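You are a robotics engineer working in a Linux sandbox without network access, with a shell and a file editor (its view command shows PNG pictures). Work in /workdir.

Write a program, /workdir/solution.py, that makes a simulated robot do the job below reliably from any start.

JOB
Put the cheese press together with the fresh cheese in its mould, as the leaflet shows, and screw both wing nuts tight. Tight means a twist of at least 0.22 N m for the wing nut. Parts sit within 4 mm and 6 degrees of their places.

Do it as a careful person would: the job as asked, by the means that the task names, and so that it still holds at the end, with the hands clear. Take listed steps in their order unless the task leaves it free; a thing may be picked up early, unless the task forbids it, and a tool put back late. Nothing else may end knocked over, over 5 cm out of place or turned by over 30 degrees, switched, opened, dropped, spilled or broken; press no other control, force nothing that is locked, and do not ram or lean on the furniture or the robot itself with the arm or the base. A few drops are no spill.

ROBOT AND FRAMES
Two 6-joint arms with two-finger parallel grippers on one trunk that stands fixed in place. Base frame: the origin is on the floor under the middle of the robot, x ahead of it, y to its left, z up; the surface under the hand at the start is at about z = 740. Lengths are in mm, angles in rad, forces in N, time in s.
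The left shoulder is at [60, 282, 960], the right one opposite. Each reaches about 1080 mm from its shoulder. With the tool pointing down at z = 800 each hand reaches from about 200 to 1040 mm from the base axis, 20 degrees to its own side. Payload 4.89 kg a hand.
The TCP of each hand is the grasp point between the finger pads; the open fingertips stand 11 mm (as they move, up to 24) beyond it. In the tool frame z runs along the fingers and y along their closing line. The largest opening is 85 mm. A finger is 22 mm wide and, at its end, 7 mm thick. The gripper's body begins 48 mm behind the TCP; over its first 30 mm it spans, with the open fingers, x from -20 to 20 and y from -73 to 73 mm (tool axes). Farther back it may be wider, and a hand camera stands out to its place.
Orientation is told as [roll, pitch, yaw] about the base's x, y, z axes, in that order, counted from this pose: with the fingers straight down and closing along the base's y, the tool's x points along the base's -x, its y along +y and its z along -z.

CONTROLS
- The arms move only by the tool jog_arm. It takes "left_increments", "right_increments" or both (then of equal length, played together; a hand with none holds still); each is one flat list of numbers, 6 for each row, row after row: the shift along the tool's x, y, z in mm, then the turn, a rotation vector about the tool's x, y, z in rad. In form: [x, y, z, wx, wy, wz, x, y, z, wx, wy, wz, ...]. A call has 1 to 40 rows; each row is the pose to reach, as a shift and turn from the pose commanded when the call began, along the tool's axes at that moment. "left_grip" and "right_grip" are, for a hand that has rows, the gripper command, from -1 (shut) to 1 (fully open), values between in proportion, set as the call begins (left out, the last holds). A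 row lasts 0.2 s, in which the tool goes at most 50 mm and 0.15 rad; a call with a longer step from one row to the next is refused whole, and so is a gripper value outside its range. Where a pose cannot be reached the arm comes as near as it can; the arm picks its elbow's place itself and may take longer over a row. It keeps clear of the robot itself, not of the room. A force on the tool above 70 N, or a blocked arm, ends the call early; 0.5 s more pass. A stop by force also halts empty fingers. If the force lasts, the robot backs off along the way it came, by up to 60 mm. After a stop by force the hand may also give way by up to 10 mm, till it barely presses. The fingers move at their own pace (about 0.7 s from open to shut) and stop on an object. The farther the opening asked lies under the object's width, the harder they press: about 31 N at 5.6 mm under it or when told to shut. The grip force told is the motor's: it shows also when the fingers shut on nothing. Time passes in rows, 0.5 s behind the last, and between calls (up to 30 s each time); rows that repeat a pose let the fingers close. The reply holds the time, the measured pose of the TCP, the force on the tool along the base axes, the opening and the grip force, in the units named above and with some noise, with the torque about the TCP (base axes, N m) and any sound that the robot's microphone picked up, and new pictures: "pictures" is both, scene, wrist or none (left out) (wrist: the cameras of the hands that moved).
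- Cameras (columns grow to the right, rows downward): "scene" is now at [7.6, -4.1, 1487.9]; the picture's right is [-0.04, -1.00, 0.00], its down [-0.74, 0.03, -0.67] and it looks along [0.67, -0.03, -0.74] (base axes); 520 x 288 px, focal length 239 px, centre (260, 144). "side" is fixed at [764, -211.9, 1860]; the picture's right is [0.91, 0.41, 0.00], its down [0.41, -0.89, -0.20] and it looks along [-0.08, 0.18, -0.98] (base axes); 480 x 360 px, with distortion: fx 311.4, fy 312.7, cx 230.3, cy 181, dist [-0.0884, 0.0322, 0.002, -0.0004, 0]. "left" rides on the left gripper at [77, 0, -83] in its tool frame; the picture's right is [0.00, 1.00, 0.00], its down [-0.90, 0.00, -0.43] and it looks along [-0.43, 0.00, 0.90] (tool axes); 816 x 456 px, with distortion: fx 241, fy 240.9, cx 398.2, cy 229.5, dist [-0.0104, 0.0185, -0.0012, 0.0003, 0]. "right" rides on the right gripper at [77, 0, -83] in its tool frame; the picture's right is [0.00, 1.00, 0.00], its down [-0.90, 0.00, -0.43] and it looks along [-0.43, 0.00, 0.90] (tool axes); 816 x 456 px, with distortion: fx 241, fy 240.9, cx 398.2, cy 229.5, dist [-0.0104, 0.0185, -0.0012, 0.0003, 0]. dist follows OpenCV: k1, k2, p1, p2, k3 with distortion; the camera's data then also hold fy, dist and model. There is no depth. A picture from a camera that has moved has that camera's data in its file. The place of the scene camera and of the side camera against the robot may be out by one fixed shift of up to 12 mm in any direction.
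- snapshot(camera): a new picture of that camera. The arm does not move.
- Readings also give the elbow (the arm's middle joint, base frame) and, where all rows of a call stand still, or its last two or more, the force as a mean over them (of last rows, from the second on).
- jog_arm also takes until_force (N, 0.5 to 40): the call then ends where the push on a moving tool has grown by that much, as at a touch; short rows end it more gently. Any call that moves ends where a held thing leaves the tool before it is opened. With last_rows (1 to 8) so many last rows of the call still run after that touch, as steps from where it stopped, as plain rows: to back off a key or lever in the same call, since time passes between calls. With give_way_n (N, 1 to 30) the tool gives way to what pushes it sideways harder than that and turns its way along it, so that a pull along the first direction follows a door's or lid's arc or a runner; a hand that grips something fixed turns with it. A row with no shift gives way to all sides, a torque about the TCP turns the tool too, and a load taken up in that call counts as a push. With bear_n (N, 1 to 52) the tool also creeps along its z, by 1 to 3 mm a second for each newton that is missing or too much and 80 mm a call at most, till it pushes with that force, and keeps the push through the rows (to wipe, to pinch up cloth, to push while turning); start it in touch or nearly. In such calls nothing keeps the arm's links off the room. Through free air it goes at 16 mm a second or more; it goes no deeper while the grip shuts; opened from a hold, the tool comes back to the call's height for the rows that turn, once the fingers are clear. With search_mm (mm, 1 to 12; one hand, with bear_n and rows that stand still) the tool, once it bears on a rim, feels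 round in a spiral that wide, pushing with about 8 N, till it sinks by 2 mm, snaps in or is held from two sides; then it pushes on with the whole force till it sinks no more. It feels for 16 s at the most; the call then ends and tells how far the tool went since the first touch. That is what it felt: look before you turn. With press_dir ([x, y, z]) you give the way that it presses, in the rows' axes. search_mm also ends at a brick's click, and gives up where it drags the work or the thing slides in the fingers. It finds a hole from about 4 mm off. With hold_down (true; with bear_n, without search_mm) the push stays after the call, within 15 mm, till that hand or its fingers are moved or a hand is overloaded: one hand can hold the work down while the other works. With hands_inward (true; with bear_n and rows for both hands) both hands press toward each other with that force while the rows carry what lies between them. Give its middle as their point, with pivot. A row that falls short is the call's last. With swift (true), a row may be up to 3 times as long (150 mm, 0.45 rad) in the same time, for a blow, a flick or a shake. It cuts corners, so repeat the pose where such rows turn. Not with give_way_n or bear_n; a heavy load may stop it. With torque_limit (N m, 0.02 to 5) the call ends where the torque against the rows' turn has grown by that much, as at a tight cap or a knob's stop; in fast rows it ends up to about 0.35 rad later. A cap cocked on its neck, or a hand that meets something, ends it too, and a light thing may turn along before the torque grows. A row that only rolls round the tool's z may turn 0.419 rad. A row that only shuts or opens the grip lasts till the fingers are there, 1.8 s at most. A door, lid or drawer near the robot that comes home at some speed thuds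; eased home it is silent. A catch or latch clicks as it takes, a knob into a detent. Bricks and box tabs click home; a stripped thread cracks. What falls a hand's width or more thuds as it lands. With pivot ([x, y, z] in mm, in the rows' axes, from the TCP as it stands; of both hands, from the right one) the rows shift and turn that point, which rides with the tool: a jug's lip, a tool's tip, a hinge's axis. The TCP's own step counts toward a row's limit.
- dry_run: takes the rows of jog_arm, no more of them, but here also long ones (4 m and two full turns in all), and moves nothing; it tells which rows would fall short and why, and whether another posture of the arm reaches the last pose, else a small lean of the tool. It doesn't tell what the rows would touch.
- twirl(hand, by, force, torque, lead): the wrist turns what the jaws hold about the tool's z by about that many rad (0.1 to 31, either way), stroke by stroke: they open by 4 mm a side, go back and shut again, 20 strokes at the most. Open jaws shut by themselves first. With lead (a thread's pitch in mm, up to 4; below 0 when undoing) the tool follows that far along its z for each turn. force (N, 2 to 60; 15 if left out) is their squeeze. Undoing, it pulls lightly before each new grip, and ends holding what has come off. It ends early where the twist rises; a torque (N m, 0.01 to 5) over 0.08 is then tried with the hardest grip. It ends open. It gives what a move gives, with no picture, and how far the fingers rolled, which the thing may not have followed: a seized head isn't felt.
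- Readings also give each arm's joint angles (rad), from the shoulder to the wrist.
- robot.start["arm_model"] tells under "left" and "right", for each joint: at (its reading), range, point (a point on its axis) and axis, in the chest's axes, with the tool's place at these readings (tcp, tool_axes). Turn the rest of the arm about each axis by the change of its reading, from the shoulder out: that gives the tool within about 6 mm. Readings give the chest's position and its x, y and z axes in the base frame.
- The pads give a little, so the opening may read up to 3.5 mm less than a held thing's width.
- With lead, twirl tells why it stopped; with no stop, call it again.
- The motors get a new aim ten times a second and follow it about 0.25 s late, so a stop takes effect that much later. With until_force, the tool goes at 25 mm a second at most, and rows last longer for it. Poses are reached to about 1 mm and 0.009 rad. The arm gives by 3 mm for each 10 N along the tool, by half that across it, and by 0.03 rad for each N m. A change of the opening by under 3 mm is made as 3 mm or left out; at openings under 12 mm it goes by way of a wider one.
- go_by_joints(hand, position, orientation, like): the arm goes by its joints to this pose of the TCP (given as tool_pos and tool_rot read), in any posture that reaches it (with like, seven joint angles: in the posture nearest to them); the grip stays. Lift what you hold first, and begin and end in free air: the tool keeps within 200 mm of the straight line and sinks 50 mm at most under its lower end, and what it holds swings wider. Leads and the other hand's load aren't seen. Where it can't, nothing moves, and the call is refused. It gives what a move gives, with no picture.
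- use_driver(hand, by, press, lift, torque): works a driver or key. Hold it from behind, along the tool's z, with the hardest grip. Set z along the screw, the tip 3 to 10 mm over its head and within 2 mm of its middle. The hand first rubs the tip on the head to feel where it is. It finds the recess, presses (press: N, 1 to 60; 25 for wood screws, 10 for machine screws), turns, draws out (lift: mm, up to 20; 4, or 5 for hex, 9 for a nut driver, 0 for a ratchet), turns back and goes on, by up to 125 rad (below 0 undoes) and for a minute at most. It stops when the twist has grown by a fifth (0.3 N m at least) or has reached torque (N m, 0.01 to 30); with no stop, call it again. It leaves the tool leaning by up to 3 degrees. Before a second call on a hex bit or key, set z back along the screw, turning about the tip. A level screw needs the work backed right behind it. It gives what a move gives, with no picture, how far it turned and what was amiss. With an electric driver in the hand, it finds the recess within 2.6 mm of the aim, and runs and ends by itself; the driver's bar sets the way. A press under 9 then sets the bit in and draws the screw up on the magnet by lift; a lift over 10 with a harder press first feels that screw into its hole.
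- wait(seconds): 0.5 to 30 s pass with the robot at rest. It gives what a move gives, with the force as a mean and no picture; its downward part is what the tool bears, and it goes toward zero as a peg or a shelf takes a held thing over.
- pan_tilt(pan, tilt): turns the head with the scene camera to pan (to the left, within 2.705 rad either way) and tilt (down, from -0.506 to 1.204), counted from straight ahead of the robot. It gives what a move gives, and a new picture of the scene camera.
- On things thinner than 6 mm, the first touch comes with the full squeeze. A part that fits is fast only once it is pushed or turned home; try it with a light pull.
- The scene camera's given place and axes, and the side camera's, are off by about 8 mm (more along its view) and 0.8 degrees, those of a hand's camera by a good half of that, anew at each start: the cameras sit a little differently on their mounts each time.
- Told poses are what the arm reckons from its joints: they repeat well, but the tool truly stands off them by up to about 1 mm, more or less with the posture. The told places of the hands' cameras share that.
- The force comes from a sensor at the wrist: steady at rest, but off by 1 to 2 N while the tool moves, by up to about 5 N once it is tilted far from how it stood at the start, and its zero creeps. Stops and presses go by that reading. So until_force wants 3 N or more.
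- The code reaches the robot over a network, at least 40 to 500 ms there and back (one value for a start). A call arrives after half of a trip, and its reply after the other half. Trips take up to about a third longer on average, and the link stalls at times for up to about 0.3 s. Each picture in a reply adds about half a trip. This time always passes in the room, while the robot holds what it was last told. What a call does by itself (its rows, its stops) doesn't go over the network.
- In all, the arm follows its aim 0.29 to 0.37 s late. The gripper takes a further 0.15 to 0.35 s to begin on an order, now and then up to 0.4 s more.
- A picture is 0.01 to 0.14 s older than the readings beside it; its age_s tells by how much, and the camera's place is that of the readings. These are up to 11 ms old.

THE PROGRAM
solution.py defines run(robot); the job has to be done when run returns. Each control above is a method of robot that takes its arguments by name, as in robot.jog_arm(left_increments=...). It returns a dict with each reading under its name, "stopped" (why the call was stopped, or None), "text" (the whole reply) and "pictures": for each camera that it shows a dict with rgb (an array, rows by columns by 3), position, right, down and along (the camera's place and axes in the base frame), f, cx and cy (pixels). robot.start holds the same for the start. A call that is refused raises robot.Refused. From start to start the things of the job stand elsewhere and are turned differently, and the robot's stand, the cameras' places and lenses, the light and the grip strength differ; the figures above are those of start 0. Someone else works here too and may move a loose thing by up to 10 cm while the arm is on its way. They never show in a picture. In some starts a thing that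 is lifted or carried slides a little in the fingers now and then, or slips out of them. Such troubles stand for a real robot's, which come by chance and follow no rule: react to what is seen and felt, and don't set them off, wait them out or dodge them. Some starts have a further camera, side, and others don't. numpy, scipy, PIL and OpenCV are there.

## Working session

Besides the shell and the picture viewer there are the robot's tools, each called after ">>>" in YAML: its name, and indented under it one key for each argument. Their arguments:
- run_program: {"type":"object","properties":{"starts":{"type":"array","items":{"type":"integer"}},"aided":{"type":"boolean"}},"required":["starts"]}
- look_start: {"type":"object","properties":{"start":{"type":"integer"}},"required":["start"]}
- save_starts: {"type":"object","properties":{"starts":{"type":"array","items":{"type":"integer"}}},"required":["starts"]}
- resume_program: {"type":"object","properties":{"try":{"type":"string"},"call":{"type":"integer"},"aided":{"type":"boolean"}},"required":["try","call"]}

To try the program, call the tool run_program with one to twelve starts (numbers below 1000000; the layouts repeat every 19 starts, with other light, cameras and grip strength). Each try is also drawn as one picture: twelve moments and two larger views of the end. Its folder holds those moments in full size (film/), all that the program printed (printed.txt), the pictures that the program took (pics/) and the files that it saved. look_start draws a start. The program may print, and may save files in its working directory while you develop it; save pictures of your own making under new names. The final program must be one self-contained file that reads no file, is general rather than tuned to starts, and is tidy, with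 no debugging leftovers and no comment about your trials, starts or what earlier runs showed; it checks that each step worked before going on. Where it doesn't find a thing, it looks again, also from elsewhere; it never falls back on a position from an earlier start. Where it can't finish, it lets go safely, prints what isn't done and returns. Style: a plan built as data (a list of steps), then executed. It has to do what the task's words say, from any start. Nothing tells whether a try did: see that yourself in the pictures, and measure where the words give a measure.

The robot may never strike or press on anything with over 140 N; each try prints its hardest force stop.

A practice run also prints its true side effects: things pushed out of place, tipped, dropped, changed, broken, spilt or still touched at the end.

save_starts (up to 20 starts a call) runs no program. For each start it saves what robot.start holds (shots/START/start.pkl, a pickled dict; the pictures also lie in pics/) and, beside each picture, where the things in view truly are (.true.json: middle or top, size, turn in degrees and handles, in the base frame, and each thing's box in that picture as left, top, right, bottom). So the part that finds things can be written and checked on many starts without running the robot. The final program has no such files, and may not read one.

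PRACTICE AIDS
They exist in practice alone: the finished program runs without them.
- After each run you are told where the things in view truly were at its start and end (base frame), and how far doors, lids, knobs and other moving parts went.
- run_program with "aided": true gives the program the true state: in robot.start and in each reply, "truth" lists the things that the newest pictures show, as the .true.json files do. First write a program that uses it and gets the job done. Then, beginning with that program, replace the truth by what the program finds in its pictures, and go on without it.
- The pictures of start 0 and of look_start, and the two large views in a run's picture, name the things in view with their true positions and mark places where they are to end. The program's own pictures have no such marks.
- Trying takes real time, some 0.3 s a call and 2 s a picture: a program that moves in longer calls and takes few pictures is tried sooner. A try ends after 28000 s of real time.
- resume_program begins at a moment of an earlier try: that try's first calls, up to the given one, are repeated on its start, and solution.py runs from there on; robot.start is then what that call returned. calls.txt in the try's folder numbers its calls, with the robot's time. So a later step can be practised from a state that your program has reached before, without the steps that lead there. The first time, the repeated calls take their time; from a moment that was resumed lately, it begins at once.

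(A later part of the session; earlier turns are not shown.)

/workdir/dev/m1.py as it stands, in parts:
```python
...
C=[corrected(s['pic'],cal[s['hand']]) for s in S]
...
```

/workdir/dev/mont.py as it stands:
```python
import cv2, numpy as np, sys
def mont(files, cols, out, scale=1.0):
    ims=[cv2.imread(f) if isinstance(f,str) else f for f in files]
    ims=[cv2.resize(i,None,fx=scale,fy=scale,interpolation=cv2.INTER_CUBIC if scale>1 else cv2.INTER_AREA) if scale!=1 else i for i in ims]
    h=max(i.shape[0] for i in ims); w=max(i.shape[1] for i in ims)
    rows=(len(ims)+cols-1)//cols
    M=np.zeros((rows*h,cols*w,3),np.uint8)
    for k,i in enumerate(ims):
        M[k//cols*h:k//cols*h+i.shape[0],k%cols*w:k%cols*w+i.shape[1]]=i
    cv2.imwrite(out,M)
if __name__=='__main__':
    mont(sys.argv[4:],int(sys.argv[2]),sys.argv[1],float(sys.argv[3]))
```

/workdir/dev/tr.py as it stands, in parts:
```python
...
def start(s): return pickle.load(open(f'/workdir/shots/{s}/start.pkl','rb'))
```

```bash
cd /workdir
cat > dev/lib1.py <<'E'
import numpy as np, math, pickle
from scipy.spatial.transform import Rotation as Rot
np.set_printoptions(precision=2,suppress=True,linewidth=160)
R0=np.diag([-1.,1,-1]); rad=math.radians
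def rpy2R(r): return Rot.from_euler('xyz',r).as_matrix()@R0
def down(yaw=0,tilt=0): return Rot.from_euler('ZY',[yaw,tilt]).as_matrix()@R0
def tip(w): return 11+0.94*(math.sqrt(57.15**2-(w/2-5)**2)-43.1)
class B:
    def __init__(s,robot):
        s.r=robot; s.last=dict(robot.start); s.truth={}; s.out=[]
        s.cmd={h:s.pose(h) for h in('left','right')}
    def note(s,rep):
        s.last={**s.last,**rep}
        return rep
    def pose(s,h): return np.array(s.last[h+'_tool_pos'],float), rpy2R(s.last[h+'_tool_rot'])
    def move(s,h,p,R=None,step=40,astep=0.13,w=None,hold=0,**kw):
        while True:
            p0,Rc=s.cmd[h]
            if R is None: R=Rc
            d=Rc.T@(np.array(p,float)-p0); v=Rot.from_matrix(Rc.T@R).as_rotvec()
            n=int(max(1,math.ceil(np.linalg.norm(d)/step),math.ceil(np.linalg.norm(v)/astep)))
            rows=[np.r_[d,v]*(k+1)/n for k in range(n)]
            rows+= [rows[-1]]*hold
            more=len(rows)>40; rows=rows[:40]
            a={h+'_increments':[float(x) for r in rows for x in r]}
            if w is not None: a[h+'_grip']=min(1,w/42.5-1)
            rep=s.note(s.r.jog_arm(**a,**kw))
            s.cmd[h]=(p0+Rc@rows[-1][:3],Rc@Rot.from_rotvec(rows[-1][3:]).as_matrix())
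            if rep['stopped'] or 'bear_n' in kw:
                print('  >',rep['text'].split('\n')[-1][:260])
                pm,Rm=s.pose(h)
                if rep['stopped'] and "row's line" in rep['stopped'] and np.linalg.norm(d)>0:
                    u=Rc@d/np.linalg.norm(d); s.cmd[h]=(p0+u*((pm-p0)@u),s.cmd[h][1])
                else: s.cmd[h]=(pm,Rm)
                break
            if not more: break
        return rep
    def by(s,h,d,**kw): return s.move(h,s.cmd[h][0]+d,**kw)
    def grip(s,h,w): return s.by(h,[0,0,0],w=w)
    def snap(s,c): return s.note(s.r.snapshot(camera=c))
    def st(s,h,tag=''):
        l=s.last
        print(tag,h[0],l['time_s'],l[h+'_tool_pos'],l[h+'_tool_rot'],'F',l[h+'_force'],'Tz',l[h+'_torque'][2],'w',l[h+'_gripper_width'],l[h+'_grip_force'])
    def tr(s,c,*names):
        for t in s.snap(c)['truth'] if isinstance(s.snap,int) else s.snap(c)['truth']:
            if any(n in t['name'] for n in names): print('   T',t['name'],t['centre'],t['yaw'],t['tilt'],t['foot_top_z'])
E
cat > dev/e4.py <<'E'
def run(robot):
    b=B(robot); h='left'; C=np.array([656,26.]); by=rad(-92)
    print(type(robot.start['truth']), str(robot.start['truth'])[:200])
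    b.move('right',[430,-300,1100])
    # tray
    ty=rad(18); n=np.array([-math.sin(ty),math.cos(ty)])
    g=np.array([510,240])-n*54.5
    b.move(h,[*g,860],down(ty),w=20); b.move(h,[*g,746+tip(5)],step=15,until_force=6); b.grip(h,0); b.st(h,'tray')
    b.by(h,[0,0,70]); b.tr(h,'tray'); b.st(h)
    ty=by; n=np.array([-math.sin(ty),math.cos(ty)]); g=C-n*54.5
    b.move(h,[450,100,850],down(ty)); b.move(h,[*g,850]); b.tr(h,'tray')
    b.move(h,[*g,810]); b.move(h,[*g,785],step=1.5,until_force=3); b.st(h,'down'); b.grip(h,14); b.by(h,[0,0,80]); b.tr(h,'tray','base')
    b.move(h,[*g,1040]); Rd=down(rad(-47))
    for name,p,top,w,depth,z0,sq in [('strainer',(557,424),758,77,10,768,6),('mould',(779,424),804,68,20,770,6)]:
        b.move(h,[*p,1040],down(0),w=85); b.move(h,[*p,top+40]); b.move(h,[*p,top-depth+tip(w)],step=10,until_force=6); b.grip(h,w-sq); b.st(h,name)
        off=top-depth+tip(w)-740
        b.move(h,[*p,1080]); b.tr(h,name); b.move(h,[*C,1080],Rd); b.move(h,[*C,z0+off+25]); b.move(h,[*C,z0+off-6],step=1.5,until_force=3); b.st(h,'down'); b.grip(h,min(85,w+10)); b.by(h,[0,0,60]); b.tr(h,name,'tray'); b.move(h,[*C,1040])
    # cheese
    b.move(h,[634,234,1040],down(0),w=80)
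    b.move(h,[634,234,900]); b.snap(h)
E
cat dev/lib1.py dev/e4.py > solution.py
```

```text
(no output)
```

>>> run_program:
  starts: [0]
  aided: true

```text
start 0: the program ran to its end; ended at 82 s after 44 calls; force stops 0; side effects: none; picture: runs/007_start0/film.png
truly, at the start (base frame, mm): cheese press base middle [656.0, 26.0, 858.0], turned -92.0 degrees; whey tray middle [510.0, 240.0, 750.0], turned 108.0 degrees; mould strainer middle [557.0, 424.0, 749.0], turned 1.0 degrees; cheese mould middle [779.0, 424.0, 772.0], turned -50.0 degrees; fresh cheese middle [634.0, 234.0, 768.0], turned 109.0 degrees; press follower middle [821.0, 142.0, 757.0], turned -160.0 degrees; pusher block middle [526.0, -291.0, 763.0], turned -12.0 degrees; press bar middle [506.0, -84.0, 749.0], turned 83.0 degrees; spring spacer middle [649.0, -256.0, 747.0], turned -176.0 degrees; press spring middle [602.0, -129.0, 759.0], turned -169.0 degrees; brass collar middle [518.0, -394.0, 744.0], turned -38.0 degrees; spring spacer middle [605.0, -449.0, 747.0], turned 38.0 degrees; press spring middle [787.0, -9.0, 759.0], turned 156.0 degrees; brass collar middle [522.0, -466.0, 744.0], turned -50.0 degrees; wing nut middle [586.0, -186.0, 749.0], turned 87.0 degrees; wing nut middle [636.0, -323.0, 749.0], turned -37.0 degrees
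truly, at the end (base frame, mm): cheese press base middle [656.0, 26.0, 858.0], turned -92.0 degrees; whey tray middle [656.0, 26.0, 781.0], turned -2.0 degrees; mould strainer middle [656.0, 26.0, 784.0], turned -46.0 degrees; cheese mould middle [655.0, 27.0, 812.0], turned -97.0 degrees; fresh cheese middle [634.0, 234.0, 768.0], turned 109.0 degrees; press follower middle [821.0, 142.0, 757.0], turned -160.0 degrees; pusher block middle [526.0, -291.0, 763.0], turned -12.0 degrees; press bar middle [506.0, -84.0, 749.0], turned 83.0 degrees; spring spacer middle [649.0, -256.0, 747.0], turned -176.0 degrees; press spring middle [602.0, -129.0, 759.0], turned -169.0 degrees; brass collar middle [518.0, -394.0, 744.0], turned -38.0 degrees; spring spacer middle [605.0, -449.0, 747.0], turned 38.0 degrees; press spring middle [787.0, -9.0, 759.0], turned 156.0 degrees; brass collar middle [522.0, -466.0, 744.0], turned -50.0 degrees; wing nut middle [586.0, -186.0, 749.0], turned 87.0 degrees; wing nut middle [636.0, -323.0, 749.0], turned -37.0 degrees
<class 'list'> [{'name': 'cheese press base', 'centre': [656.0, 26.0, 858.0], 'size': [220.0, 150.0, 237.0], 'yaw': -92.0, 'tilt': 0, 'foot_top_z': [740.0, 977.0]}, {'name': 'whey tray', 'centre': [510.0, 240.0, 750
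tray l 10.1 [526.8, 188.1, 770.4] [-0.002, 0.0, 0.311] F [0.4, -0.8, 1.2] Tz 0.0 w 2.7 27.0
   T whey tray [510.0, 239.0, 819.0] 108.0 1 [809.0, 830.0]
 l 11.3 [526.5, 188.1, 840.4] [-0.003, 0.0, 0.311] F [0.0, -0.6, -1.5] Tz 0.01 w 2.7 26.8
   T whey tray [655.0, 26.0, 829.0] -2.0 1 [819.0, 840.0]
  > stopped in row 9 (left hand): the force on the tool changed by as much as was asked; the commanded pose now lies on the row's line, as far along as the tool got
down l 21.5 [601.7, 27.9, 801.5] [0.002, -0.002, -1.607] F [0.5, -1.1, 0.2] Tz 0.01 w 2.7 26.7
   T cheese press base [656.0, 26.0, 858.0] -92.0 0 [740.0, 977.0]
   T whey tray [656.0, 26.0, 781.0] -2.0 0 [771.0, 791.0]
strainer l 36.3 [557.5, 423.8, 761.7] [-0.004, 0.0, 0.0] F [0.3, -0.7, 0.6] Tz 0.03 w 77.2 29.5
   T mould strainer [556.0, 425.0, 1067.0] 1.0 0 [1058.0, 1076.0]
  > stopped in row 15 (left hand): the force on the tool changed by as much as was asked; the commanded pose now lies on the row's line, as far along as the tool got
down l 48.4 [656.0, 25.9, 796.8] [-0.004, -0.001, -0.822] F [0.5, -1.1, 1.2] Tz 0.03 w 77.2 29.8
   T whey tray [656.0, 26.0, 781.0] -2.0 0 [771.0, 791.0]
   T mould strainer [656.0, 26.0, 784.0] -46.0 0 [775.0, 793.0]
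mould l 62.5 [779.3, 424.3, 800.2] [0.0, 0.0, -0.002] F [0.7, -0.4, 0.9] Tz 0.02 w 68.0 29.8
   T mould strainer [656.0, 26.0, 784.0] -46.0 0 [775.0, 793.0]
   T cheese mould [778.0, 424.0, 1051.0] -50.0 0 [1019.0, 1083.0]
  > stopped in row 13 (left hand): the force on the tool changed by as much as was asked; the commanded pose now lies on the row's line, as far along as the tool got
down l 73.5 [656.1, 25.8, 840.4] [0.002, 0.0, -0.822] F [0.3, -0.6, 1.6] Tz 0.02 w 68.0 30.2
   T whey tray [656.0, 26.0, 781.0] -2.0 0 [771.0, 791.0]
   T mould strainer [656.0, 26.0, 784.0] -46.0 0 [775.0, 793.0]
   T cheese mould [655.0, 27.0, 812.0] -97.0 0 [780.0, 844.0]
```

```bash
cd /workdir
cat > dev/m3.py <<'E'
from m1 import *
t=tri([C[34],C[35]],[(381.6,202.6),(386.8,212.1)]); print(t,t-[634,234,768])
E
python3 dev/m3.py; tail -3 runs/007_start0/calls.txt
```

```text
[633.12016098 228.62316854 785.38864777] [-0.87983902 -5.37683146 17.38864777]
42 80.3 s jog_arm
43 81.9 s jog_arm
44 82.2 s snapshot
```

```bash
cd /workdir; cat > dev/e5.py <<'E'
def run(robot):
    b=B(robot); h='left'; C=np.array([656,26.]); by=rad(-92); Rd=down(rad(-47))
    ax=np.array([-.17*.309,-.985*.309,.951]); top=np.array([634,234,768])+21*ax
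    Rt=Rot.from_rotvec(np.cross([0,0,1],ax)/.309*rad(18)).as_matrix()@down(0)
    g=top+ax*(tip(57)-16)
    b.move(h,g+ax*50,Rt,w=72); b.move(h,g,step=10); b.grip(h,62); b.st(h); b.grip(h,55.5); b.st(h,'cheese'); print(b.last['text'][-200:])
    b.by(h,[0,0,50],step=15); b.st(h); b.tr(h,'fresh')
    off=42+tip(57)-16
    b.by(h,[0,0,220]); b.move(h,[*C,1070],Rd); b.move(h,[*C,844+off+5]); b.tr(h,'fresh'); b.move(h,[*C,844+tip(57)+2],step=3,until_force=3); b.st(h,'down'); b.grip(h,64); b.st(h); print(b.last['text'][-200:]); b.by(h,[0,0,40]); b.tr(h,'fresh','mould')
    b.move(h,[*C,1040])
    for name,p,top,w,depth,z0,sq in [('follower',(821,142),774,18,14,822,6)]:
        b.move(h,[*p,1040],down(0),w=w+16); b.move(h,[*p,top+40]); b.move(h,[*p,top-depth+tip(w)],step=10,until_force=6); b.grip(h,w-sq); b.st(h,name)
        off=top-depth+tip(w)-740
        b.move(h,[*p,1080]); b.tr(h,name); b.move(h,[*C,1080],Rd); b.move(h,[*C,z0+off+30]); b.move(h,[*C,z0+off-6],step=1.5,until_force=3); b.st(h,'down'); b.grip(h,min(85,w+8)); b.by(h,[0,0,60]); b.tr(h,name,'fresh'); b.move(h,[*C,1040])
    b.move(h,[500,330,1080],down(0)); h='right'
    for name,p,top,w,depth,z0,sq in [('block',(526,-291),786,40,16,830,6)]:
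        b.move(h,[*p,1040],down(0),w=w+16); b.move(h,[*p,top+40]); b.move(h,[*p,top-depth+tip(w)],step=10,until_force=6); b.grip(h,w-sq); b.st(h,name)
        off=top-depth+tip(w)-740
        b.move(h,[*p,1080]); b.tr(h,name); b.move(h,[*C,1080],down(rad(43))); b.move(h,[*C,z0+off+35]); b.move(h,[*C,z0+off-6],step=1.5,until_force=3); b.st(h,'down'); b.grip(h,min(85,w+8)); b.by(h,[0,0,60]); b.tr(h,name,'follower'); b.move(h,[*C,1040])
    a=rad(83); u=np.array([math.cos(a),math.sin(a)]); p=np.array([506,-84])+u*15
    b.move(h,[*p,1040],down(a),w=54); b.move(h,[*p,800]); b.move(h,[*p,744+tip(36)],step=10,until_force=6); b.grip(h,28); b.st(h,'bar'); off=4+tip(36)
    b.move(h,[*p,1030]); b.tr(h,'bar'); a=rad(88); u=np.array([math.cos(a),math.sin(a)]); p=C+u*15
    b.move(h,[*p,977+off+8],down(a)); b.tr(h,'bar')
    b.move(h,[*p,977+off-25],step=1,until_force=4); b.st(h,'bar on'); b.tr(h,'bar')
E
cat dev/lib1.py dev/e5.py > solution.py
```

```text
(no output)
```

>>> resume_program:
  try: "007_start0"
  call: 44
  aided: true

```text
start 0: the program ran to its end; ended at 178 s after 52 calls; force stops 0; side effects: cp bar is still touched; picture: runs/008_start0/film.png
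truly, at the start (base frame, mm): cheese press base middle [656.0, 26.0, 858.0], turned -92.0 degrees; whey tray middle [510.0, 240.0, 750.0], turned 108.0 degrees; mould strainer middle [557.0, 424.0, 749.0], turned 1.0 degrees; cheese mould middle [779.0, 424.0, 772.0], turned -50.0 degrees; fresh cheese middle [634.0, 234.0, 768.0], turned 109.0 degrees; press follower middle [821.0, 142.0, 757.0], turned -160.0 degrees; pusher block middle [526.0, -291.0, 763.0], turned -12.0 degrees; press bar middle [506.0, -84.0, 749.0], turned 83.0 degrees; spring spacer middle [649.0, -256.0, 747.0], turned -176.0 degrees; press spring middle [602.0, -129.0, 759.0], turned -169.0 degrees; brass collar middle [518.0, -394.0, 744.0], turned -38.0 degrees; spring spacer middle [605.0, -449.0, 747.0], turned 38.0 degrees; press spring middle [787.0, -9.0, 759.0], turned 156.0 degrees; brass collar middle [522.0, -466.0, 744.0], turned -50.0 degrees; wing nut middle [586.0, -186.0, 749.0], turned 87.0 degrees; wing nut middle [636.0, -323.0, 749.0], turned -37.0 degrees
truly, at the end (base frame, mm): cheese press base middle [656.0, 26.0, 858.0], turned -92.0 degrees; whey tray middle [656.0, 26.0, 781.0], turned -2.0 degrees; mould strainer middle [656.0, 28.0, 784.0], turned -45.0 degrees; cheese mould middle [656.0, 28.0, 812.0], turned -96.0 degrees; fresh cheese middle [656.0, 31.0, 801.0], turned 61.0 degrees; press follower middle [656.0, 26.0, 839.0], turned 153.0 degrees; pusher block middle [657.0, 26.0, 855.0], turned 31.0 degrees; press bar middle [656.0, 26.0, 961.0], turned 88.0 degrees; spring spacer middle [649.0, -256.0, 747.0], turned -176.0 degrees; press spring middle [602.0, -129.0, 759.0], turned -169.0 degrees; brass collar middle [518.0, -394.0, 744.0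], turned -38.0 degrees; spring spacer middle [605.0, -449.0, 747.0], turned 38.0 degrees; press spring middle [787.0, -9.0, 759.0], turned 156.0 degrees; brass collar middle [522.0, -466.0, 744.0], turned -50.0 degrees; wing nut middle [586.0, -186.0, 749.0], turned 87.0 degrees; wing nut middle [636.0, -323.0, 749.0], turned -37.0 degrees
 F [1.0, -1.3, 0.5] Tz 0.07 w 56.4 0.5
366.1]
left joints allow a turn about the tool's z of: [3.142, -2.793]
chest position: [-0.1, 0.0, 959.9]
chest axes: [[1.0, 0.0, 0.0], [0.0, 1.0, 0.0], [0.0, 0.0, 1.0]]
head pan, tilt: [-0.044, 0.84]
 l 89.7 [632.9, 227.2, 840.7] [0.307, -0.057, -0.014] F [0.8, 0.3, -1.3] Tz 0.03 w 56.4 0.7
   T fresh cheese [634.0, 235.0, 817.0] 109.0 18 [785.0, 849.0]
   T fresh cheese [656.0, 27.0, 868.0] 61.0 1 [847.0, 889.0]
down l 99.5 [656.3, 26.5, 864.1] [0.007, 0.003, -0.82] F [0.2, -0.4, -0.2] Tz 0.02 w 56.4 0.8
 l 100.7 [656.3, 26.6, 864.3] [0.007, 0.001, -0.82] F [0.0, -0.3, 0.8] Tz 0.02 w 64.4 0.1
366.1]
left joints allow a turn about the tool's z of: [2.618, -3.491]
chest position: [-0.1, 0.0, 959.9]
chest axes: [[1.0, 0.0, 0.0], [0.0, 1.0, 0.0], [0.0, 0.0, 1.0]]
head pan, tilt: [-0.044, 0.84]
   T mould strainer [656.0, 28.0, 784.0] -45.0 0 [775.0, 793.0]
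   T cheese mould [656.0, 29.0, 812.0] -96.0 0 [780.0, 844.0]
   T fresh cheese [657.0, 32.0, 801.0] 61.0 0 [780.0, 822.0]
follower l 111.8 [821.4, 141.8, 783.8] [0.0, -0.002, -0.005] F [0.4, -0.3, 0.7] Tz 0.01 w 18.0 26.3
   T press follower [821.0, 141.0, 1054.0] -160.0 0 [1037.0, 1071.0]
  > stopped in row 22 (left hand): the force on the tool changed by as much as was asked; the commanded pose now lies on the row's line, as far along as the tool got
down l 123.9 [655.7, 26.2, 865.4] [0.005, 0.0, -0.822] F [0.7, -0.6, 0.9] Tz 0.01 w 18.0 26.3
   T fresh cheese [656.0, 31.0, 801.0] 61.0 0 [780.0, 822.0]
   T press follower [656.0, 27.0, 839.0] 153.0 0 [822.0, 856.0]
block r 139.1 [526.1, -291.0, 792.5] [0.0, 0.0, 0.0] F [0.5, -0.1, -0.2] Tz 0.02 w 39.3 18.4
   T pusher block [525.0, -291.0, 1051.0] -12.0 0 [1028.0, 1074.0]
  > stopped in row 26 (right hand): the force on the tool changed by as much as was asked; the commanded pose now lies on the row's line, as far along as the tool got
down r 152.3 [656.5, 25.7, 884.2] [-0.002, 0.003, 0.749] F [0.5, -0.1, 1.5] Tz 0.04 w 39.3 18.9
   T press follower [656.0, 26.0, 839.0] 153.0 0 [822.0, 856.0]
   T pusher block [657.0, 26.0, 855.0] 31.0 0 [832.0, 878.0]
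bar r 165.3 [507.8, -69.3, 766.7] [-0.002, -0.003, 1.449] F [0.6, -0.6, 0.5] Tz 0.03 w 36.0 30.0
   T press bar [506.0, -84.0, 1012.0] 83.0 0 [1003.0, 1021.0]
   T press bar [656.0, 26.0, 994.0] 88.0 0 [985.0, 1003.0]
bar on r 177.7 [656.8, 40.9, 978.3] [0.0, 0.0, 1.54] F [0.0, -0.6, -0.6] Tz 0.04 w 36.0 30.7
   T press bar [656.0, 26.0, 961.0] 88.0 0 [952.0, 970.0]
```

```bash
cd /workdir
sed -n 44,62p runs/008_start0/calls.txt; cat > dev/e6.py <<'E'
def run(robot):
    b=B(robot); h='left'; C=np.array([656,26.])
    b.st(h); b.tr(h,'fresh','mould')
    b.move(h,[*C,844+tip(57)+2],step=3,until_force=3); b.st(h,'down');b.tr(h,'fresh','mould');  b.grip(h,59.5); b.st(h); b.tr(h,'fresh','mould'); b.by(h,[0,0,40]); b.tr(h,'fresh','mould')
E
cat dev/lib1.py dev/e6.py > solution.py
```

```text
44 82.2 s snapshot
45 83.7 s jog_arm
46 85.6 s jog_arm
47 86.8 s jog_arm
48 88.0 s jog_arm
49 89.7 s jog_arm
50 89.9 s snapshot
51 92.0 s jog_arm
52 94.4 s jog_arm
53 96.2 s jog_arm
54 96.5 s snapshot
55 99.5 s jog_arm
56 100.7 s jog_arm
57 101.7 s jog_arm
58 102.0 s snapshot
59 103.7 s jog_arm
60 105.9 s jog_arm
61 107.9 s jog_arm
62 110.0 s jog_arm
```

>>> resume_program:
  try: "008_start0"
  call: 54
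  aided: true

```text
start 0: the program ran to its end; ended at 104 s after 7 calls; force stops 0; side effects: none; picture: runs/009_start0/film.png
truly, at the start (base frame, mm): cheese press base middle [656.0, 26.0, 858.0], turned -92.0 degrees; whey tray middle [510.0, 240.0, 750.0], turned 108.0 degrees; mould strainer middle [557.0, 424.0, 749.0], turned 1.0 degrees; cheese mould middle [779.0, 424.0, 772.0], turned -50.0 degrees; fresh cheese middle [634.0, 234.0, 768.0], turned 109.0 degrees; press follower middle [821.0, 142.0, 757.0], turned -160.0 degrees; pusher block middle [526.0, -291.0, 763.0], turned -12.0 degrees; press bar middle [506.0, -84.0, 749.0], turned 83.0 degrees; spring spacer middle [649.0, -256.0, 747.0], turned -176.0 degrees; press spring middle [602.0, -129.0, 759.0], turned -169.0 degrees; brass collar middle [518.0, -394.0, 744.0], turned -38.0 degrees; spring spacer middle [605.0, -449.0, 747.0], turned 38.0 degrees; press spring middle [787.0, -9.0, 759.0], turned 156.0 degrees; brass collar middle [522.0, -466.0, 744.0], turned -50.0 degrees; wing nut middle [586.0, -186.0, 749.0], turned 87.0 degrees; wing nut middle [636.0, -323.0, 749.0], turned -37.0 degrees
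truly, at the end (base frame, mm): cheese press base middle [656.0, 26.0, 858.0], turned -92.0 degrees; whey tray middle [656.0, 26.0, 781.0], turned -2.0 degrees; mould strainer middle [656.0, 26.0, 784.0], turned -46.0 degrees; cheese mould middle [656.0, 27.0, 812.0], turned -97.0 degrees; fresh cheese middle [656.0, 28.0, 801.0], turned 61.0 degrees; press follower middle [821.0, 142.0, 757.0], turned -160.0 degrees; pusher block middle [526.0, -291.0, 763.0], turned -12.0 degrees; press bar middle [506.0, -84.0, 749.0], turned 83.0 degrees; spring spacer middle [649.0, -256.0, 747.0], turned -176.0 degrees; press spring middle [602.0, -129.0, 759.0], turned -169.0 degrees; brass collar middle [518.0, -394.0, 744.0], turned -38.0 degrees; spring spacer middle [605.0, -449.0, 747.0], turned 38.0 degrees; press spring middle [787.0, -9.0, 759.0], turned 156.0 degrees; brass collar middle [522.0, -466.0, 744.0], turned -50.0 degrees; wing nut middle [586.0, -186.0, 749.0], turned 87.0 degrees; wing nut middle [636.0, -323.0, 749.0], turned -37.0 degrees
 l 96.5 [656.1, 26.3, 893.1] [0.007, 0.002, -0.82] F [0.9, -0.5, -0.5] Tz 0.01 w 56.4 1.0
   T mould strainer [656.0, 26.0, 784.0] -46.0 0 [775.0, 793.0]
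   T cheese mould [655.0, 27.0, 812.0] -97.0 0 [780.0, 844.0]
   T fresh cheese [656.0, 27.0, 868.0] 61.0 1 [847.0, 890.0]
down l 99.8 [655.4, 25.8, 865.9] [0.007, 0.002, -0.82] F [0.2, -0.4, -0.5] Tz 0.01 w 56.4 0.9
   T mould strainer [656.0, 26.0, 784.0] -46.0 0 [775.0, 793.0]
   T cheese mould [655.0, 27.0, 812.0] -97.0 0 [780.0, 844.0]
   T fresh cheese [655.0, 26.0, 841.0] 61.0 1 [819.0, 862.0]
 l 101.8 [655.4, 25.8, 865.7] [0.007, 0.002, -0.82] F [0.5, -0.5, 0.7] Tz 0.01 w 59.2 0.0
   T mould strainer [656.0, 26.0, 784.0] -46.0 0 [775.0, 793.0]
   T cheese mould [656.0, 27.0, 812.0] -97.0 0 [780.0, 844.0]
   T fresh cheese [656.0, 28.0, 801.0] 61.0 0 [780.0, 822.0]
   T mould strainer [656.0, 26.0, 784.0] -46.0 0 [775.0, 793.0]
   T cheese mould [656.0, 27.0, 812.0] -97.0 0 [780.0, 844.0]
   T fresh cheese [656.0, 28.0, 801.0] 61.0 0 [780.0, 822.0]
```

```bash
cd /workdir
cat > dev/e7.py <<'E'
def run(robot):
    b=B(robot); h='right'; C=np.array([656,26.]); a=rad(88); u=np.array([math.cos(a),math.sin(a)])
    p=b.cmd[h][0][:2]
    b.move(h,[*p,900],step=5,until_force=5); b.st(h,'bar down'); b.grip(h,46); b.by(h,[0,0,30]); b.tr(h,'bar'); b.move(h,[*p,1040])
    rod=C-85*u
    for name,p,H,w,z0 in [('spacer',(649,-256),14,26,896),('spring',(602,-129),38,19,910),('collar',(518,-394),8,26,948)]:
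        R=down(0,0) if name!='collar' else down(rad(90),rad(20))
        low=1.5 if name!='spring' else 18
        off=low+tip(w)*-R[2,2]+11*abs(R[2,0]); sh=np.zeros(2)
        if name=='collar': sh=-(R[:2,2]*tip(w)-R[:2,0]*6)
        b.move(h,[*(p+sh),1040],R,w=w+14); b.move(h,[*(p+sh),810]); b.move(h,[*(p+sh),740+off],step=8,until_force=6); b.grip(h,w-6); b.st(h,name)
        b.move(h,[*(p+sh),1030]); b.tr(h,name); b.move(h,[*(rod+sh),977+off+4]); b.tr(h,name)
        b.move(h,[*(rod+sh),max(977+off-30,z0+off-3)],step=1,until_force=3); b.st(h,'on'); b.tr(h,name)
        b.grip(h,w+6); b.by(h,[0,0,60]); b.tr(h,name)
    # nut at (586,-186), wings toward +x
    al=rad(-3); e=np.array([math.cos(al),math.sin(al),0]); bottom=np.array([586,-186,749.5])-12*e
    R=down(al,rad(50)); A=bottom+17*e+[0,0,-8]
    g=A-R[:,2]*tip(43)+R[:,0]*11
    print('g',g)
    b.move(h,[560,-250,1030],down(0),w=58); b.move(h,[520,-250,900],R)
    b.st(h)
E
cat dev/lib1.py dev/e7.py > solution.py; tail -1 runs/008_start0/calls.txt
```

```text
96 177.9 s snapshot
```

>>> resume_program:
  try: "008_start0"
  call: 96
  aided: true

```text
start 0: the program ran to its end; ended at 264 s after 46 calls; force stops 0; side effects: none; picture: runs/010_start0/film.png
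truly, at the start (base frame, mm): cheese press base middle [656.0, 26.0, 858.0], turned -92.0 degrees; whey tray middle [510.0, 240.0, 750.0], turned 108.0 degrees; mould strainer middle [557.0, 424.0, 749.0], turned 1.0 degrees; cheese mould middle [779.0, 424.0, 772.0], turned -50.0 degrees; fresh cheese middle [634.0, 234.0, 768.0], turned 109.0 degrees; press follower middle [821.0, 142.0, 757.0], turned -160.0 degrees; pusher block middle [526.0, -291.0, 763.0], turned -12.0 degrees; press bar middle [506.0, -84.0, 749.0], turned 83.0 degrees; spring spacer middle [649.0, -256.0, 747.0], turned -176.0 degrees; press spring middle [602.0, -129.0, 759.0], turned -169.0 degrees; brass collar middle [518.0, -394.0, 744.0], turned -38.0 degrees; spring spacer middle [605.0, -449.0, 747.0], turned 38.0 degrees; press spring middle [787.0, -9.0, 759.0], turned 156.0 degrees; brass collar middle [522.0, -466.0, 744.0], turned -50.0 degrees; wing nut middle [586.0, -186.0, 749.0], turned 87.0 degrees; wing nut middle [636.0, -323.0, 749.0], turned -37.0 degrees
truly, at the end (base frame, mm): cheese press base middle [656.0, 26.0, 858.0], turned -92.0 degrees; whey tray middle [656.0, 26.0, 781.0], turned -2.0 degrees; mould strainer middle [656.0, 28.0, 784.0], turned -45.0 degrees; cheese mould middle [656.0, 28.0, 812.0], turned -96.0 degrees; fresh cheese middle [656.0, 31.0, 801.0], turned 61.0 degrees; press follower middle [656.0, 27.0, 839.0], turned 153.0 degrees; pusher block middle [657.0, 26.0, 855.0], turned 31.0 degrees; press bar middle [656.0, 26.0, 888.0], turned 88.0 degrees; spring spacer middle [652.0, -59.0, 899.0], turned -171.0 degrees; press spring middle [652.0, -61.0, 925.0], turned -158.0 degrees; brass collar middle [652.0, -59.0, 948.0],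 turned -42.0 degrees; spring spacer middle [605.0, -449.0, 747.0], turned 38.0 degrees; press spring middle [787.0, -9.0, 759.0], turned 156.0 degrees; brass collar middle [522.0, -466.0, 744.0], turned -50.0 degrees; wing nut middle [586.0, -186.0, 749.0], turned 87.0 degrees; wing nut middle [636.0, -323.0, 749.0], turned -37.0 degrees
ch as was asked; the commanded pose now lies on the row's line, as far along as the tool got
on r 204.9 [652.3, -59.4, 1000.1] [-0.002, -0.002, -0.002] F [-0.2, -0.5, 0.6] Tz 0.03 w 26.0 29.8
   T spring spacer [653.0, -59.0, 982.0] -176.0 0 [975.0, 989.0]
   T spring spacer [605.0, -449.0, 747.0] 38.0 0 [740.0, 754.0]
   T spring spacer [652.0, -59.0, 903.0] -171.0 0 [896.0, 910.0]
   T spring spacer [605.0, -449.0, 747.0] 38.0 0 [740.0, 754.0]
spring r 216.4 [601.5, -129.0, 781.6] [-0.002, -0.002, -0.002] F [0.3, -0.5, 0.5] Tz 0.04 w 18.9 31.3
   T spring spacer [652.0, -59.0, 903.0] -171.0 0 [896.0, 910.0]
   T press spring [601.0, -129.0, 1007.0] -169.0 0 [988.0, 1026.0]
   T spring spacer [605.0, -449.0, 747.0] 38.0 0 [740.0, 754.0]
   T press spring [787.0, -9.0, 759.0] 156.0 0 [740.0, 778.0]
   T spring spacer [652.0, -59.0, 903.0] -171.0 0 [896.0, 910.0]
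   T press spring [652.0, -59.0, 1000.0] -169.0 0 [981.0, 1019.0]
   T spring spacer [605.0, -449.0, 747.0] 38.0 0 [740.0, 754.0]
   T press spring [787.0, -9.0, 759.0] 156.0 0 [740.0, 778.0]
on r 228.3 [652.6, -58.4, 988.7] [-0.002, -0.002, -0.002] F [0.3, -1.1, 0.1] Tz 0.04 w 18.9 30.8
   T spring spacer [652.0, -59.0, 903.0] -171.0 0 [896.0, 910.0]
   T press spring [653.0, -58.0, 966.0] -169.0 0 [947.0, 985.0]
   T spring spacer [605.0, -449.0, 747.0] 38.0 0 [740.0, 754.0]
   T press spring [787.0, -9.0, 759.0] 156.0 0 [740.0, 778.0]
   T spring spacer [652.0, -59.0, 900.0] -171.0 3 [892.0, 907.0]
   T press spring [652.0, -60.0, 925.0] -158.0 3 [906.0, 945.0]
   T spring spacer [605.0, -449.0, 747.0] 38.0 0 [740.0, 754.0]
   T press spring [787.0, -9.0, 759.0] 156.0 0 [740.0, 778.0]
collar r 241.2 [515.8, -390.9, 767.3] [-0.002, 0.347, 1.567] F [-0.7, 0.2, 1.3] Tz 0.02 w 25.7 26.5
   T brass collar [516.0, -394.0, 1007.0] -39.0 0 [1003.0, 1011.0]
   T brass collar [522.0, -466.0, 744.0] -50.0 0 [740.0, 748.0]
   T brass collar [653.0, -59.0, 985.0] -39.0 0 [981.0, 989.0]
   T brass collar [522.0, -466.0, 744.0] -50.0 0 [740.0, 748.0]
on r 254.5 [652.8, -56.3, 974.6] [-0.002, 0.347, 1.567] F [-0.6, -0.2, 0.8] Tz 0.02 w 25.7 26.5
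   T brass collar [653.0, -60.0, 951.0] -39.0 0 [947.0, 955.0]
   T brass collar [522.0, -466.0, 744.0] -50.0 0 [740.0, 748.0]
   T brass collar [652.0, -59.0, 948.0] -42.0 3 [943.0, 953.0]
   T brass collar [522.0, -466.0, 744.0] -50.0 0 [740.0, 748.0]
g [ 600.7  -186.77  764.02]
 r 263.7 [519.2, -249.0, 900.2] [0.0, 0.873, -0.057] F [-1.0, 0.6, 1.5] Tz 0.1 w 58.5 0.1
```

```bash
cd /workdir
cat > dev/e8.py <<'E'
def run(robot):
    b=B(robot); h='right'; C=np.array([656,26.]); a=rad(88); u=np.array([math.cos(a),math.sin(a)]); rod=C-85*u
    al=rad(-3); e=np.array([math.cos(al),math.sin(al),0]); c=np.array([586,-186,749.5])+4*e
    b.move(h,[560,-200,900],down(al),w=56); b.move(h,[*c[:2],800]); b.move(h,[*c[:2],742+tip(43)],step=8,until_force=6); b.grip(h,36); b.st(h,'nut')
    b.by(h,[0,0,40]); b.tr(h,'nut'); al=rad(-90); e=np.array([0,-1,0.]); c=np.array([510,-120,749.5])
    b.move(h,[*(c+4*e)[:2],800],down(al)); b.move(h,[*(c+4*e)[:2],760],step=2,until_force=3); b.st(h); b.grip(h,56); b.by(h,[0,0,50]); b.tr(h,'nut')
    bottom=c-12*e
    R=down(al,rad(50)); A=bottom+17*e+[0,0,-8]
    g=A-R[:,2]*tip(43)+R[:,0]*11
    b.move(h,g+[0,0,50],R); b.move(h,g,step=8,until_force=6); b.grip(h,36); b.st(h,'nut50'); b.by(h,[0,0,60]); b.tr(h,'nut')
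    rel=R.T@(bottom-g); print(rel)
    R2=down(0,rad(-40)); g=np.array([540,-210,740])-R2@rel
    b.move(h,g+[0,0,70],down(0,0)); b.move(h,g+[0,0,30],R2); b.tr(h,'nut'); b.move(h,g-[0,0,4],step=1.5,until_force=3); b.st(h,'stand'); b.tr(h,'nut'); b.grip(h,56); b.by(h,-R2[:,2]*20+[0,0,40]); b.tr(h,'nut')
    b.move(h,[540,-210,820],down(0)); b.move(h,[540,-210,747+tip(43)],step=8,until_force=6); b.grip(h,36); b.st(h,'top'); off=7+tip(43)
    b.move(h,[540,-210,1030]); b.move(h,[*rod,977+off+4]); b.tr(h,'nut')
    b.move(h,[*rod,977+off-10],step=.7,until_force=3); b.st(h,'on'); b.tr(h,'nut')
E
cat dev/lib1.py dev/e8.py > solution.py; tail -1 runs/010_start0/calls.txt
```

```text
142 263.7 s jog_arm
```

>>> resume_program:
  try: "010_start0"
  call: 142
  aided: true

```text
start 0: the program ran to its end; ended at 328 s after 32 calls; force stops 0; side effects: none; picture: runs/011_start0/film.png
truly, at the start (base frame, mm): cheese press base middle [656.0, 26.0, 858.0], turned -92.0 degrees; whey tray middle [510.0, 240.0, 750.0], turned 108.0 degrees; mould strainer middle [557.0, 424.0, 749.0], turned 1.0 degrees; cheese mould middle [779.0, 424.0, 772.0], turned -50.0 degrees; fresh cheese middle [634.0, 234.0, 768.0], turned 109.0 degrees; press follower middle [821.0, 142.0, 757.0], turned -160.0 degrees; pusher block middle [526.0, -291.0, 763.0], turned -12.0 degrees; press bar middle [506.0, -84.0, 749.0], turned 83.0 degrees; spring spacer middle [649.0, -256.0, 747.0], turned -176.0 degrees; press spring middle [602.0, -129.0, 759.0], turned -169.0 degrees; brass collar middle [518.0, -394.0, 744.0], turned -38.0 degrees; spring spacer middle [605.0, -449.0, 747.0], turned 38.0 degrees; press spring middle [787.0, -9.0, 759.0], turned 156.0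 degrees; brass collar middle [522.0, -466.0, 744.0], turned -50.0 degrees; wing nut middle [586.0, -186.0, 749.0], turned 87.0 degrees; wing nut middle [636.0, -323.0, 749.0], turned -37.0 degrees
truly, at the end (base frame, mm): cheese press base middle [656.0, 26.0, 858.0], turned -92.0 degrees; whey tray middle [656.0, 26.0, 781.0], turned -2.0 degrees; mould strainer middle [656.0, 28.0, 784.0], turned -45.0 degrees; cheese mould middle [656.0, 28.0, 812.0], turned -96.0 degrees; press follower middle [656.0, 26.0, 839.0], turned 153.0 degrees; pusher block middle [657.0, 26.0, 855.0], turned 31.0 degrees; press bar middle [656.0, 26.0, 887.0], turned 88.0 degrees; spring spacer middle [597.0, -205.0, 747.0], turned 133.0 degrees; press spring middle [601.0, -130.0, 759.0], turned -170.0 degrees; brass collar middle [518.0, -394.0, 744.0], turned -38.0 degrees; spring spacer middle [605.0, -449.0, 747.0], turned 38.0 degrees; press spring middle [787.0, -9.0, 759.0], turned 156.0 degrees; brass collar middle [625.0, -100.0, 744.0], turned -148.0 degrees; wing nut middle [580.0, -183.0, 749.0], turned 64.0 degrees; wing nut middle [636.0, -323.0, 749.0], turned -37.0 degrees; cheese press leaflet middle [784.0, -315.0, 873.0], turned -90.0 degrees
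  > stopped in row 5 (right hand): the force on the tool changed by as much as was asked; the commanded pose now lies on the row's line, as far along as the tool got
nut r 275.8 [590.3, -186.0, 776.7] [0.004, -0.002, -0.051] F [1.1, -0.5, 2.2] Tz 0.04 w 36.4 0.2
   T wing nut [580.0, -183.0, 749.0] 64.0 117 [734.0, 765.0]
   T wing nut [636.0, -323.0, 749.0] -37.0 90 [740.0, 759.0]
  > stopped in row 20 (right hand): the force on the tool changed by as much as was asked; the commanded pose now lies on the row's line, as far along as the tool got
 r 285.5 [510.2, -123.5, 762.7] [0.002, 0.004, -1.572] F [0.2, -0.5, 0.8] Tz 0.03 w 36.4 0.0
   T wing nut [580.0, -183.0, 749.0] 64.0 117 [734.0, 765.0]
   T wing nut [636.0, -323.0, 749.0] -37.0 90 [740.0, 759.0]
nut50 r 295.2 [510.1, -134.7, 764.1] [0.004, 0.878, -1.571] F [0.7, -2.4, -0.6] Tz 0.13 w 36.4 0.0
   T wing nut [580.0, -183.0, 749.0] 64.0 117 [734.0, 765.0]
   T wing nut [636.0, -323.0, 749.0] -37.0 90 [740.0, 759.0]
[ 6.06  0.   29.8 ]
   T wing nut [580.0, -183.0, 749.0] 64.0 117 [734.0, 765.0]
   T wing nut [636.0, -323.0, 749.0] -37.0 90 [740.0, 759.0]
  > stopped in row 23 (right hand): the force on the tool changed by as much as was asked; the commanded pose now lies on the row's line, as far along as the tool got
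stand r 308.1 [525.2, -209.7, 764.7] [0.002, -0.697, 0.002] F [0.4, -2.7, -0.1] Tz 0.24 w 36.4 0.1
   T wing nut [580.0, -183.0, 749.0] 64.0 117 [734.0, 765.0]
   T wing nut [636.0, -323.0, 749.0] -37.0 90 [740.0, 759.0]
   T wing nut [580.0, -183.0, 749.0] 64.0 117 [734.0, 765.0]
   T wing nut [636.0, -323.0, 749.0] -37.0 90 [740.0, 759.0]
top r 318.0 [540.0, -209.9, 768.9] [0.009, -0.002, 0.0] F [0.1, 0.1, 0.6] Tz 0.04 w 36.4 0.0
   T wing nut [580.0, -183.0, 749.0] 64.0 117 [734.0, 765.0]
   T wing nut [636.0, -323.0, 749.0] -37.0 90 [740.0, 759.0]
on r 327.2 [652.4, -59.5, 996.4] [0.008, -0.002, 0.0] F [-0.7, 0.0, 0.8] Tz 0.03 w 36.0 0.0
   T wing nut [580.0, -183.0, 749.0] 64.0 117 [734.0, 765.0]
   T wing nut [636.0, -323.0, 749.0] -37.0 90 [740.0, 759.0]
```

```bash
cd /workdir; grep -v "636.0, -323" $(ls -d runs/* | tail -1)/printed.txt | cut -c1-150 | head -20; tail -1 $(ls -d runs/* | tail -1)/calls.txt
```

```text
  > stopped in row 5 (right hand): the force on the tool changed by as much as was asked; the commanded pose now lies on the row's line, as far along 
nut r 275.8 [590.3, -186.0, 776.7] [0.004, -0.002, -0.051] F [1.1, -0.5, 2.2] Tz 0.04 w 36.4 0.2
   T wing nut [580.0, -183.0, 749.0] 64.0 117 [734.0, 765.0]
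  > stopped in row 20 (right hand): the force on the tool changed by as much as was asked; the commanded pose now lies on the row's line, as far along
 r 285.5 [510.2, -123.5, 762.7] [0.002, 0.004, -1.572] F [0.2, -0.5, 0.8] Tz 0.03 w 36.4 0.0
   T wing nut [580.0, -183.0, 749.0] 64.0 117 [734.0, 765.0]
nut50 r 295.2 [510.1, -134.7, 764.1] [0.004, 0.878, -1.571] F [0.7, -2.4, -0.6] Tz 0.13 w 36.4 0.0
   T wing nut [580.0, -183.0, 749.0] 64.0 117 [734.0, 765.0]
[ 6.06  0.   29.8 ]
   T wing nut [580.0, -183.0, 749.0] 64.0 117 [734.0, 765.0]
  > stopped in row 23 (right hand): the force on the tool changed by as much as was asked; the commanded pose now lies on the row's line, as far along
stand r 308.1 [525.2, -209.7, 764.7] [0.002, -0.697, 0.002] F [0.4, -2.7, -0.1] Tz 0.24 w 36.4 0.1
   T wing nut [580.0, -183.0, 749.0] 64.0 117 [734.0, 765.0]
   T wing nut [580.0, -183.0, 749.0] 64.0 117 [734.0, 765.0]
top r 318.0 [540.0, -209.9, 768.9] [0.009, -0.002, 0.0] F [0.1, 0.1, 0.6] Tz 0.04 w 36.4 0.0
   T wing nut [580.0, -183.0, 749.0] 64.0 117 [734.0, 765.0]
on r 327.2 [652.4, -59.5, 996.4] [0.008, -0.002, 0.0] F [-0.7, 0.0, 0.8] Tz 0.03 w 36.0 0.0
   T wing nut [580.0, -183.0, 749.0] 64.0 117 [734.0, 765.0]
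174 327.4 s snapshot
```

View /workdir/runs/011_start0/film.png

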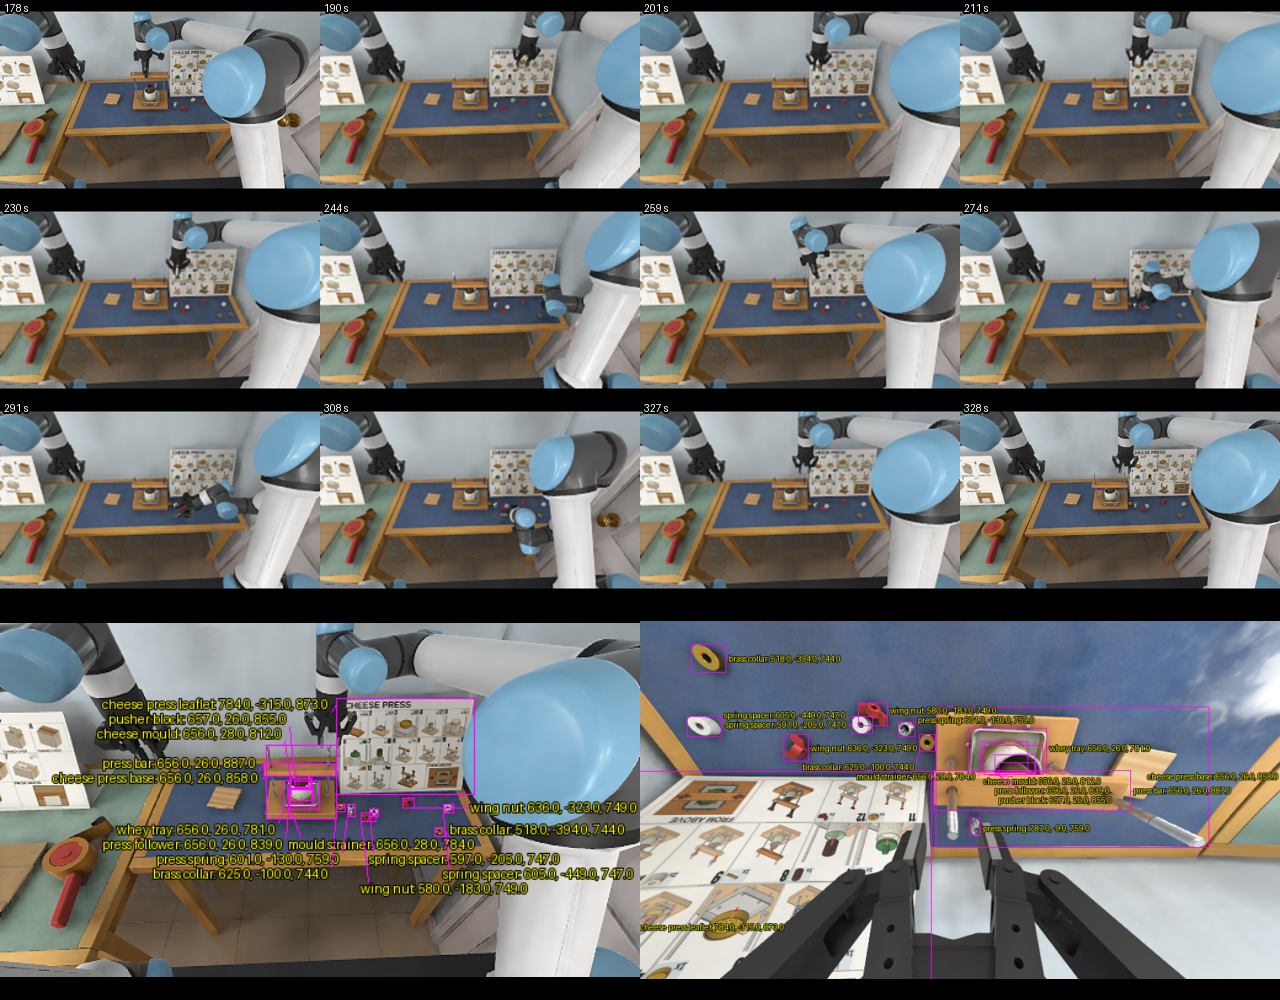

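```bash
cd /workdir; diff <(head -142 runs/011_start0/calls.txt) runs/010_start0/calls.txt | head -20; ls runs/011_start0/ runs/011_start0/pics | head -30; head -3 runs/011_start0/calls.txt
```

```text
108,142c108,142
< 108 200.7 s jog_arm
< 109 200.8 s snapshot
< 110 208.6 s jog_arm
< 111 208.8 s snapshot
< 112 210.1 s jog_arm
< 113 211.3 s jog_arm
< 114 211.5 s snapshot
< 115 213.0 s jog_arm
< 116 215.1 s jog_arm
< 117 216.7 s jog_arm
< 118 218.1 s jog_arm
< 119 220.4 s jog_arm
< 120 220.6 s snapshot
< 121 222.1 s jog_arm
< 122 222.3 s snapshot
< 123 230.0 s jog_arm
< 124 230.2 s snapshot
< 125 231.8 s jog_arm
< 126 233.0 s jog_arm
runs/011_start0/:
calls.txt
film
film.png
pics
printed.txt
solution.py

runs/011_start0/pics:
185_right.json
185_right.png
190_right.json
190_right.png
196_right.json
196_right.png
199_right.json
199_right.png
202_right.json
202_right.png
205_right.json
205_right.png
211_right.json
211_right.png
214_right.json
214_right.png
1 1.8 s jog_arm
2 4.0 s jog_arm
3 8.4 s jog_arm
```

```bash
cd /workdir
sed -i 's/^    al=rad(-3); e=np.array(\[math.cos(al),math.sin(al),0\]); c=/    b.tr(h,"collar"); b.move(h,[560,-250,1030],down(0),w=58)\n&/' dev/e8.py; cat dev/lib1.py dev/e8.py > solution.py
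```

```text
(no output)
```

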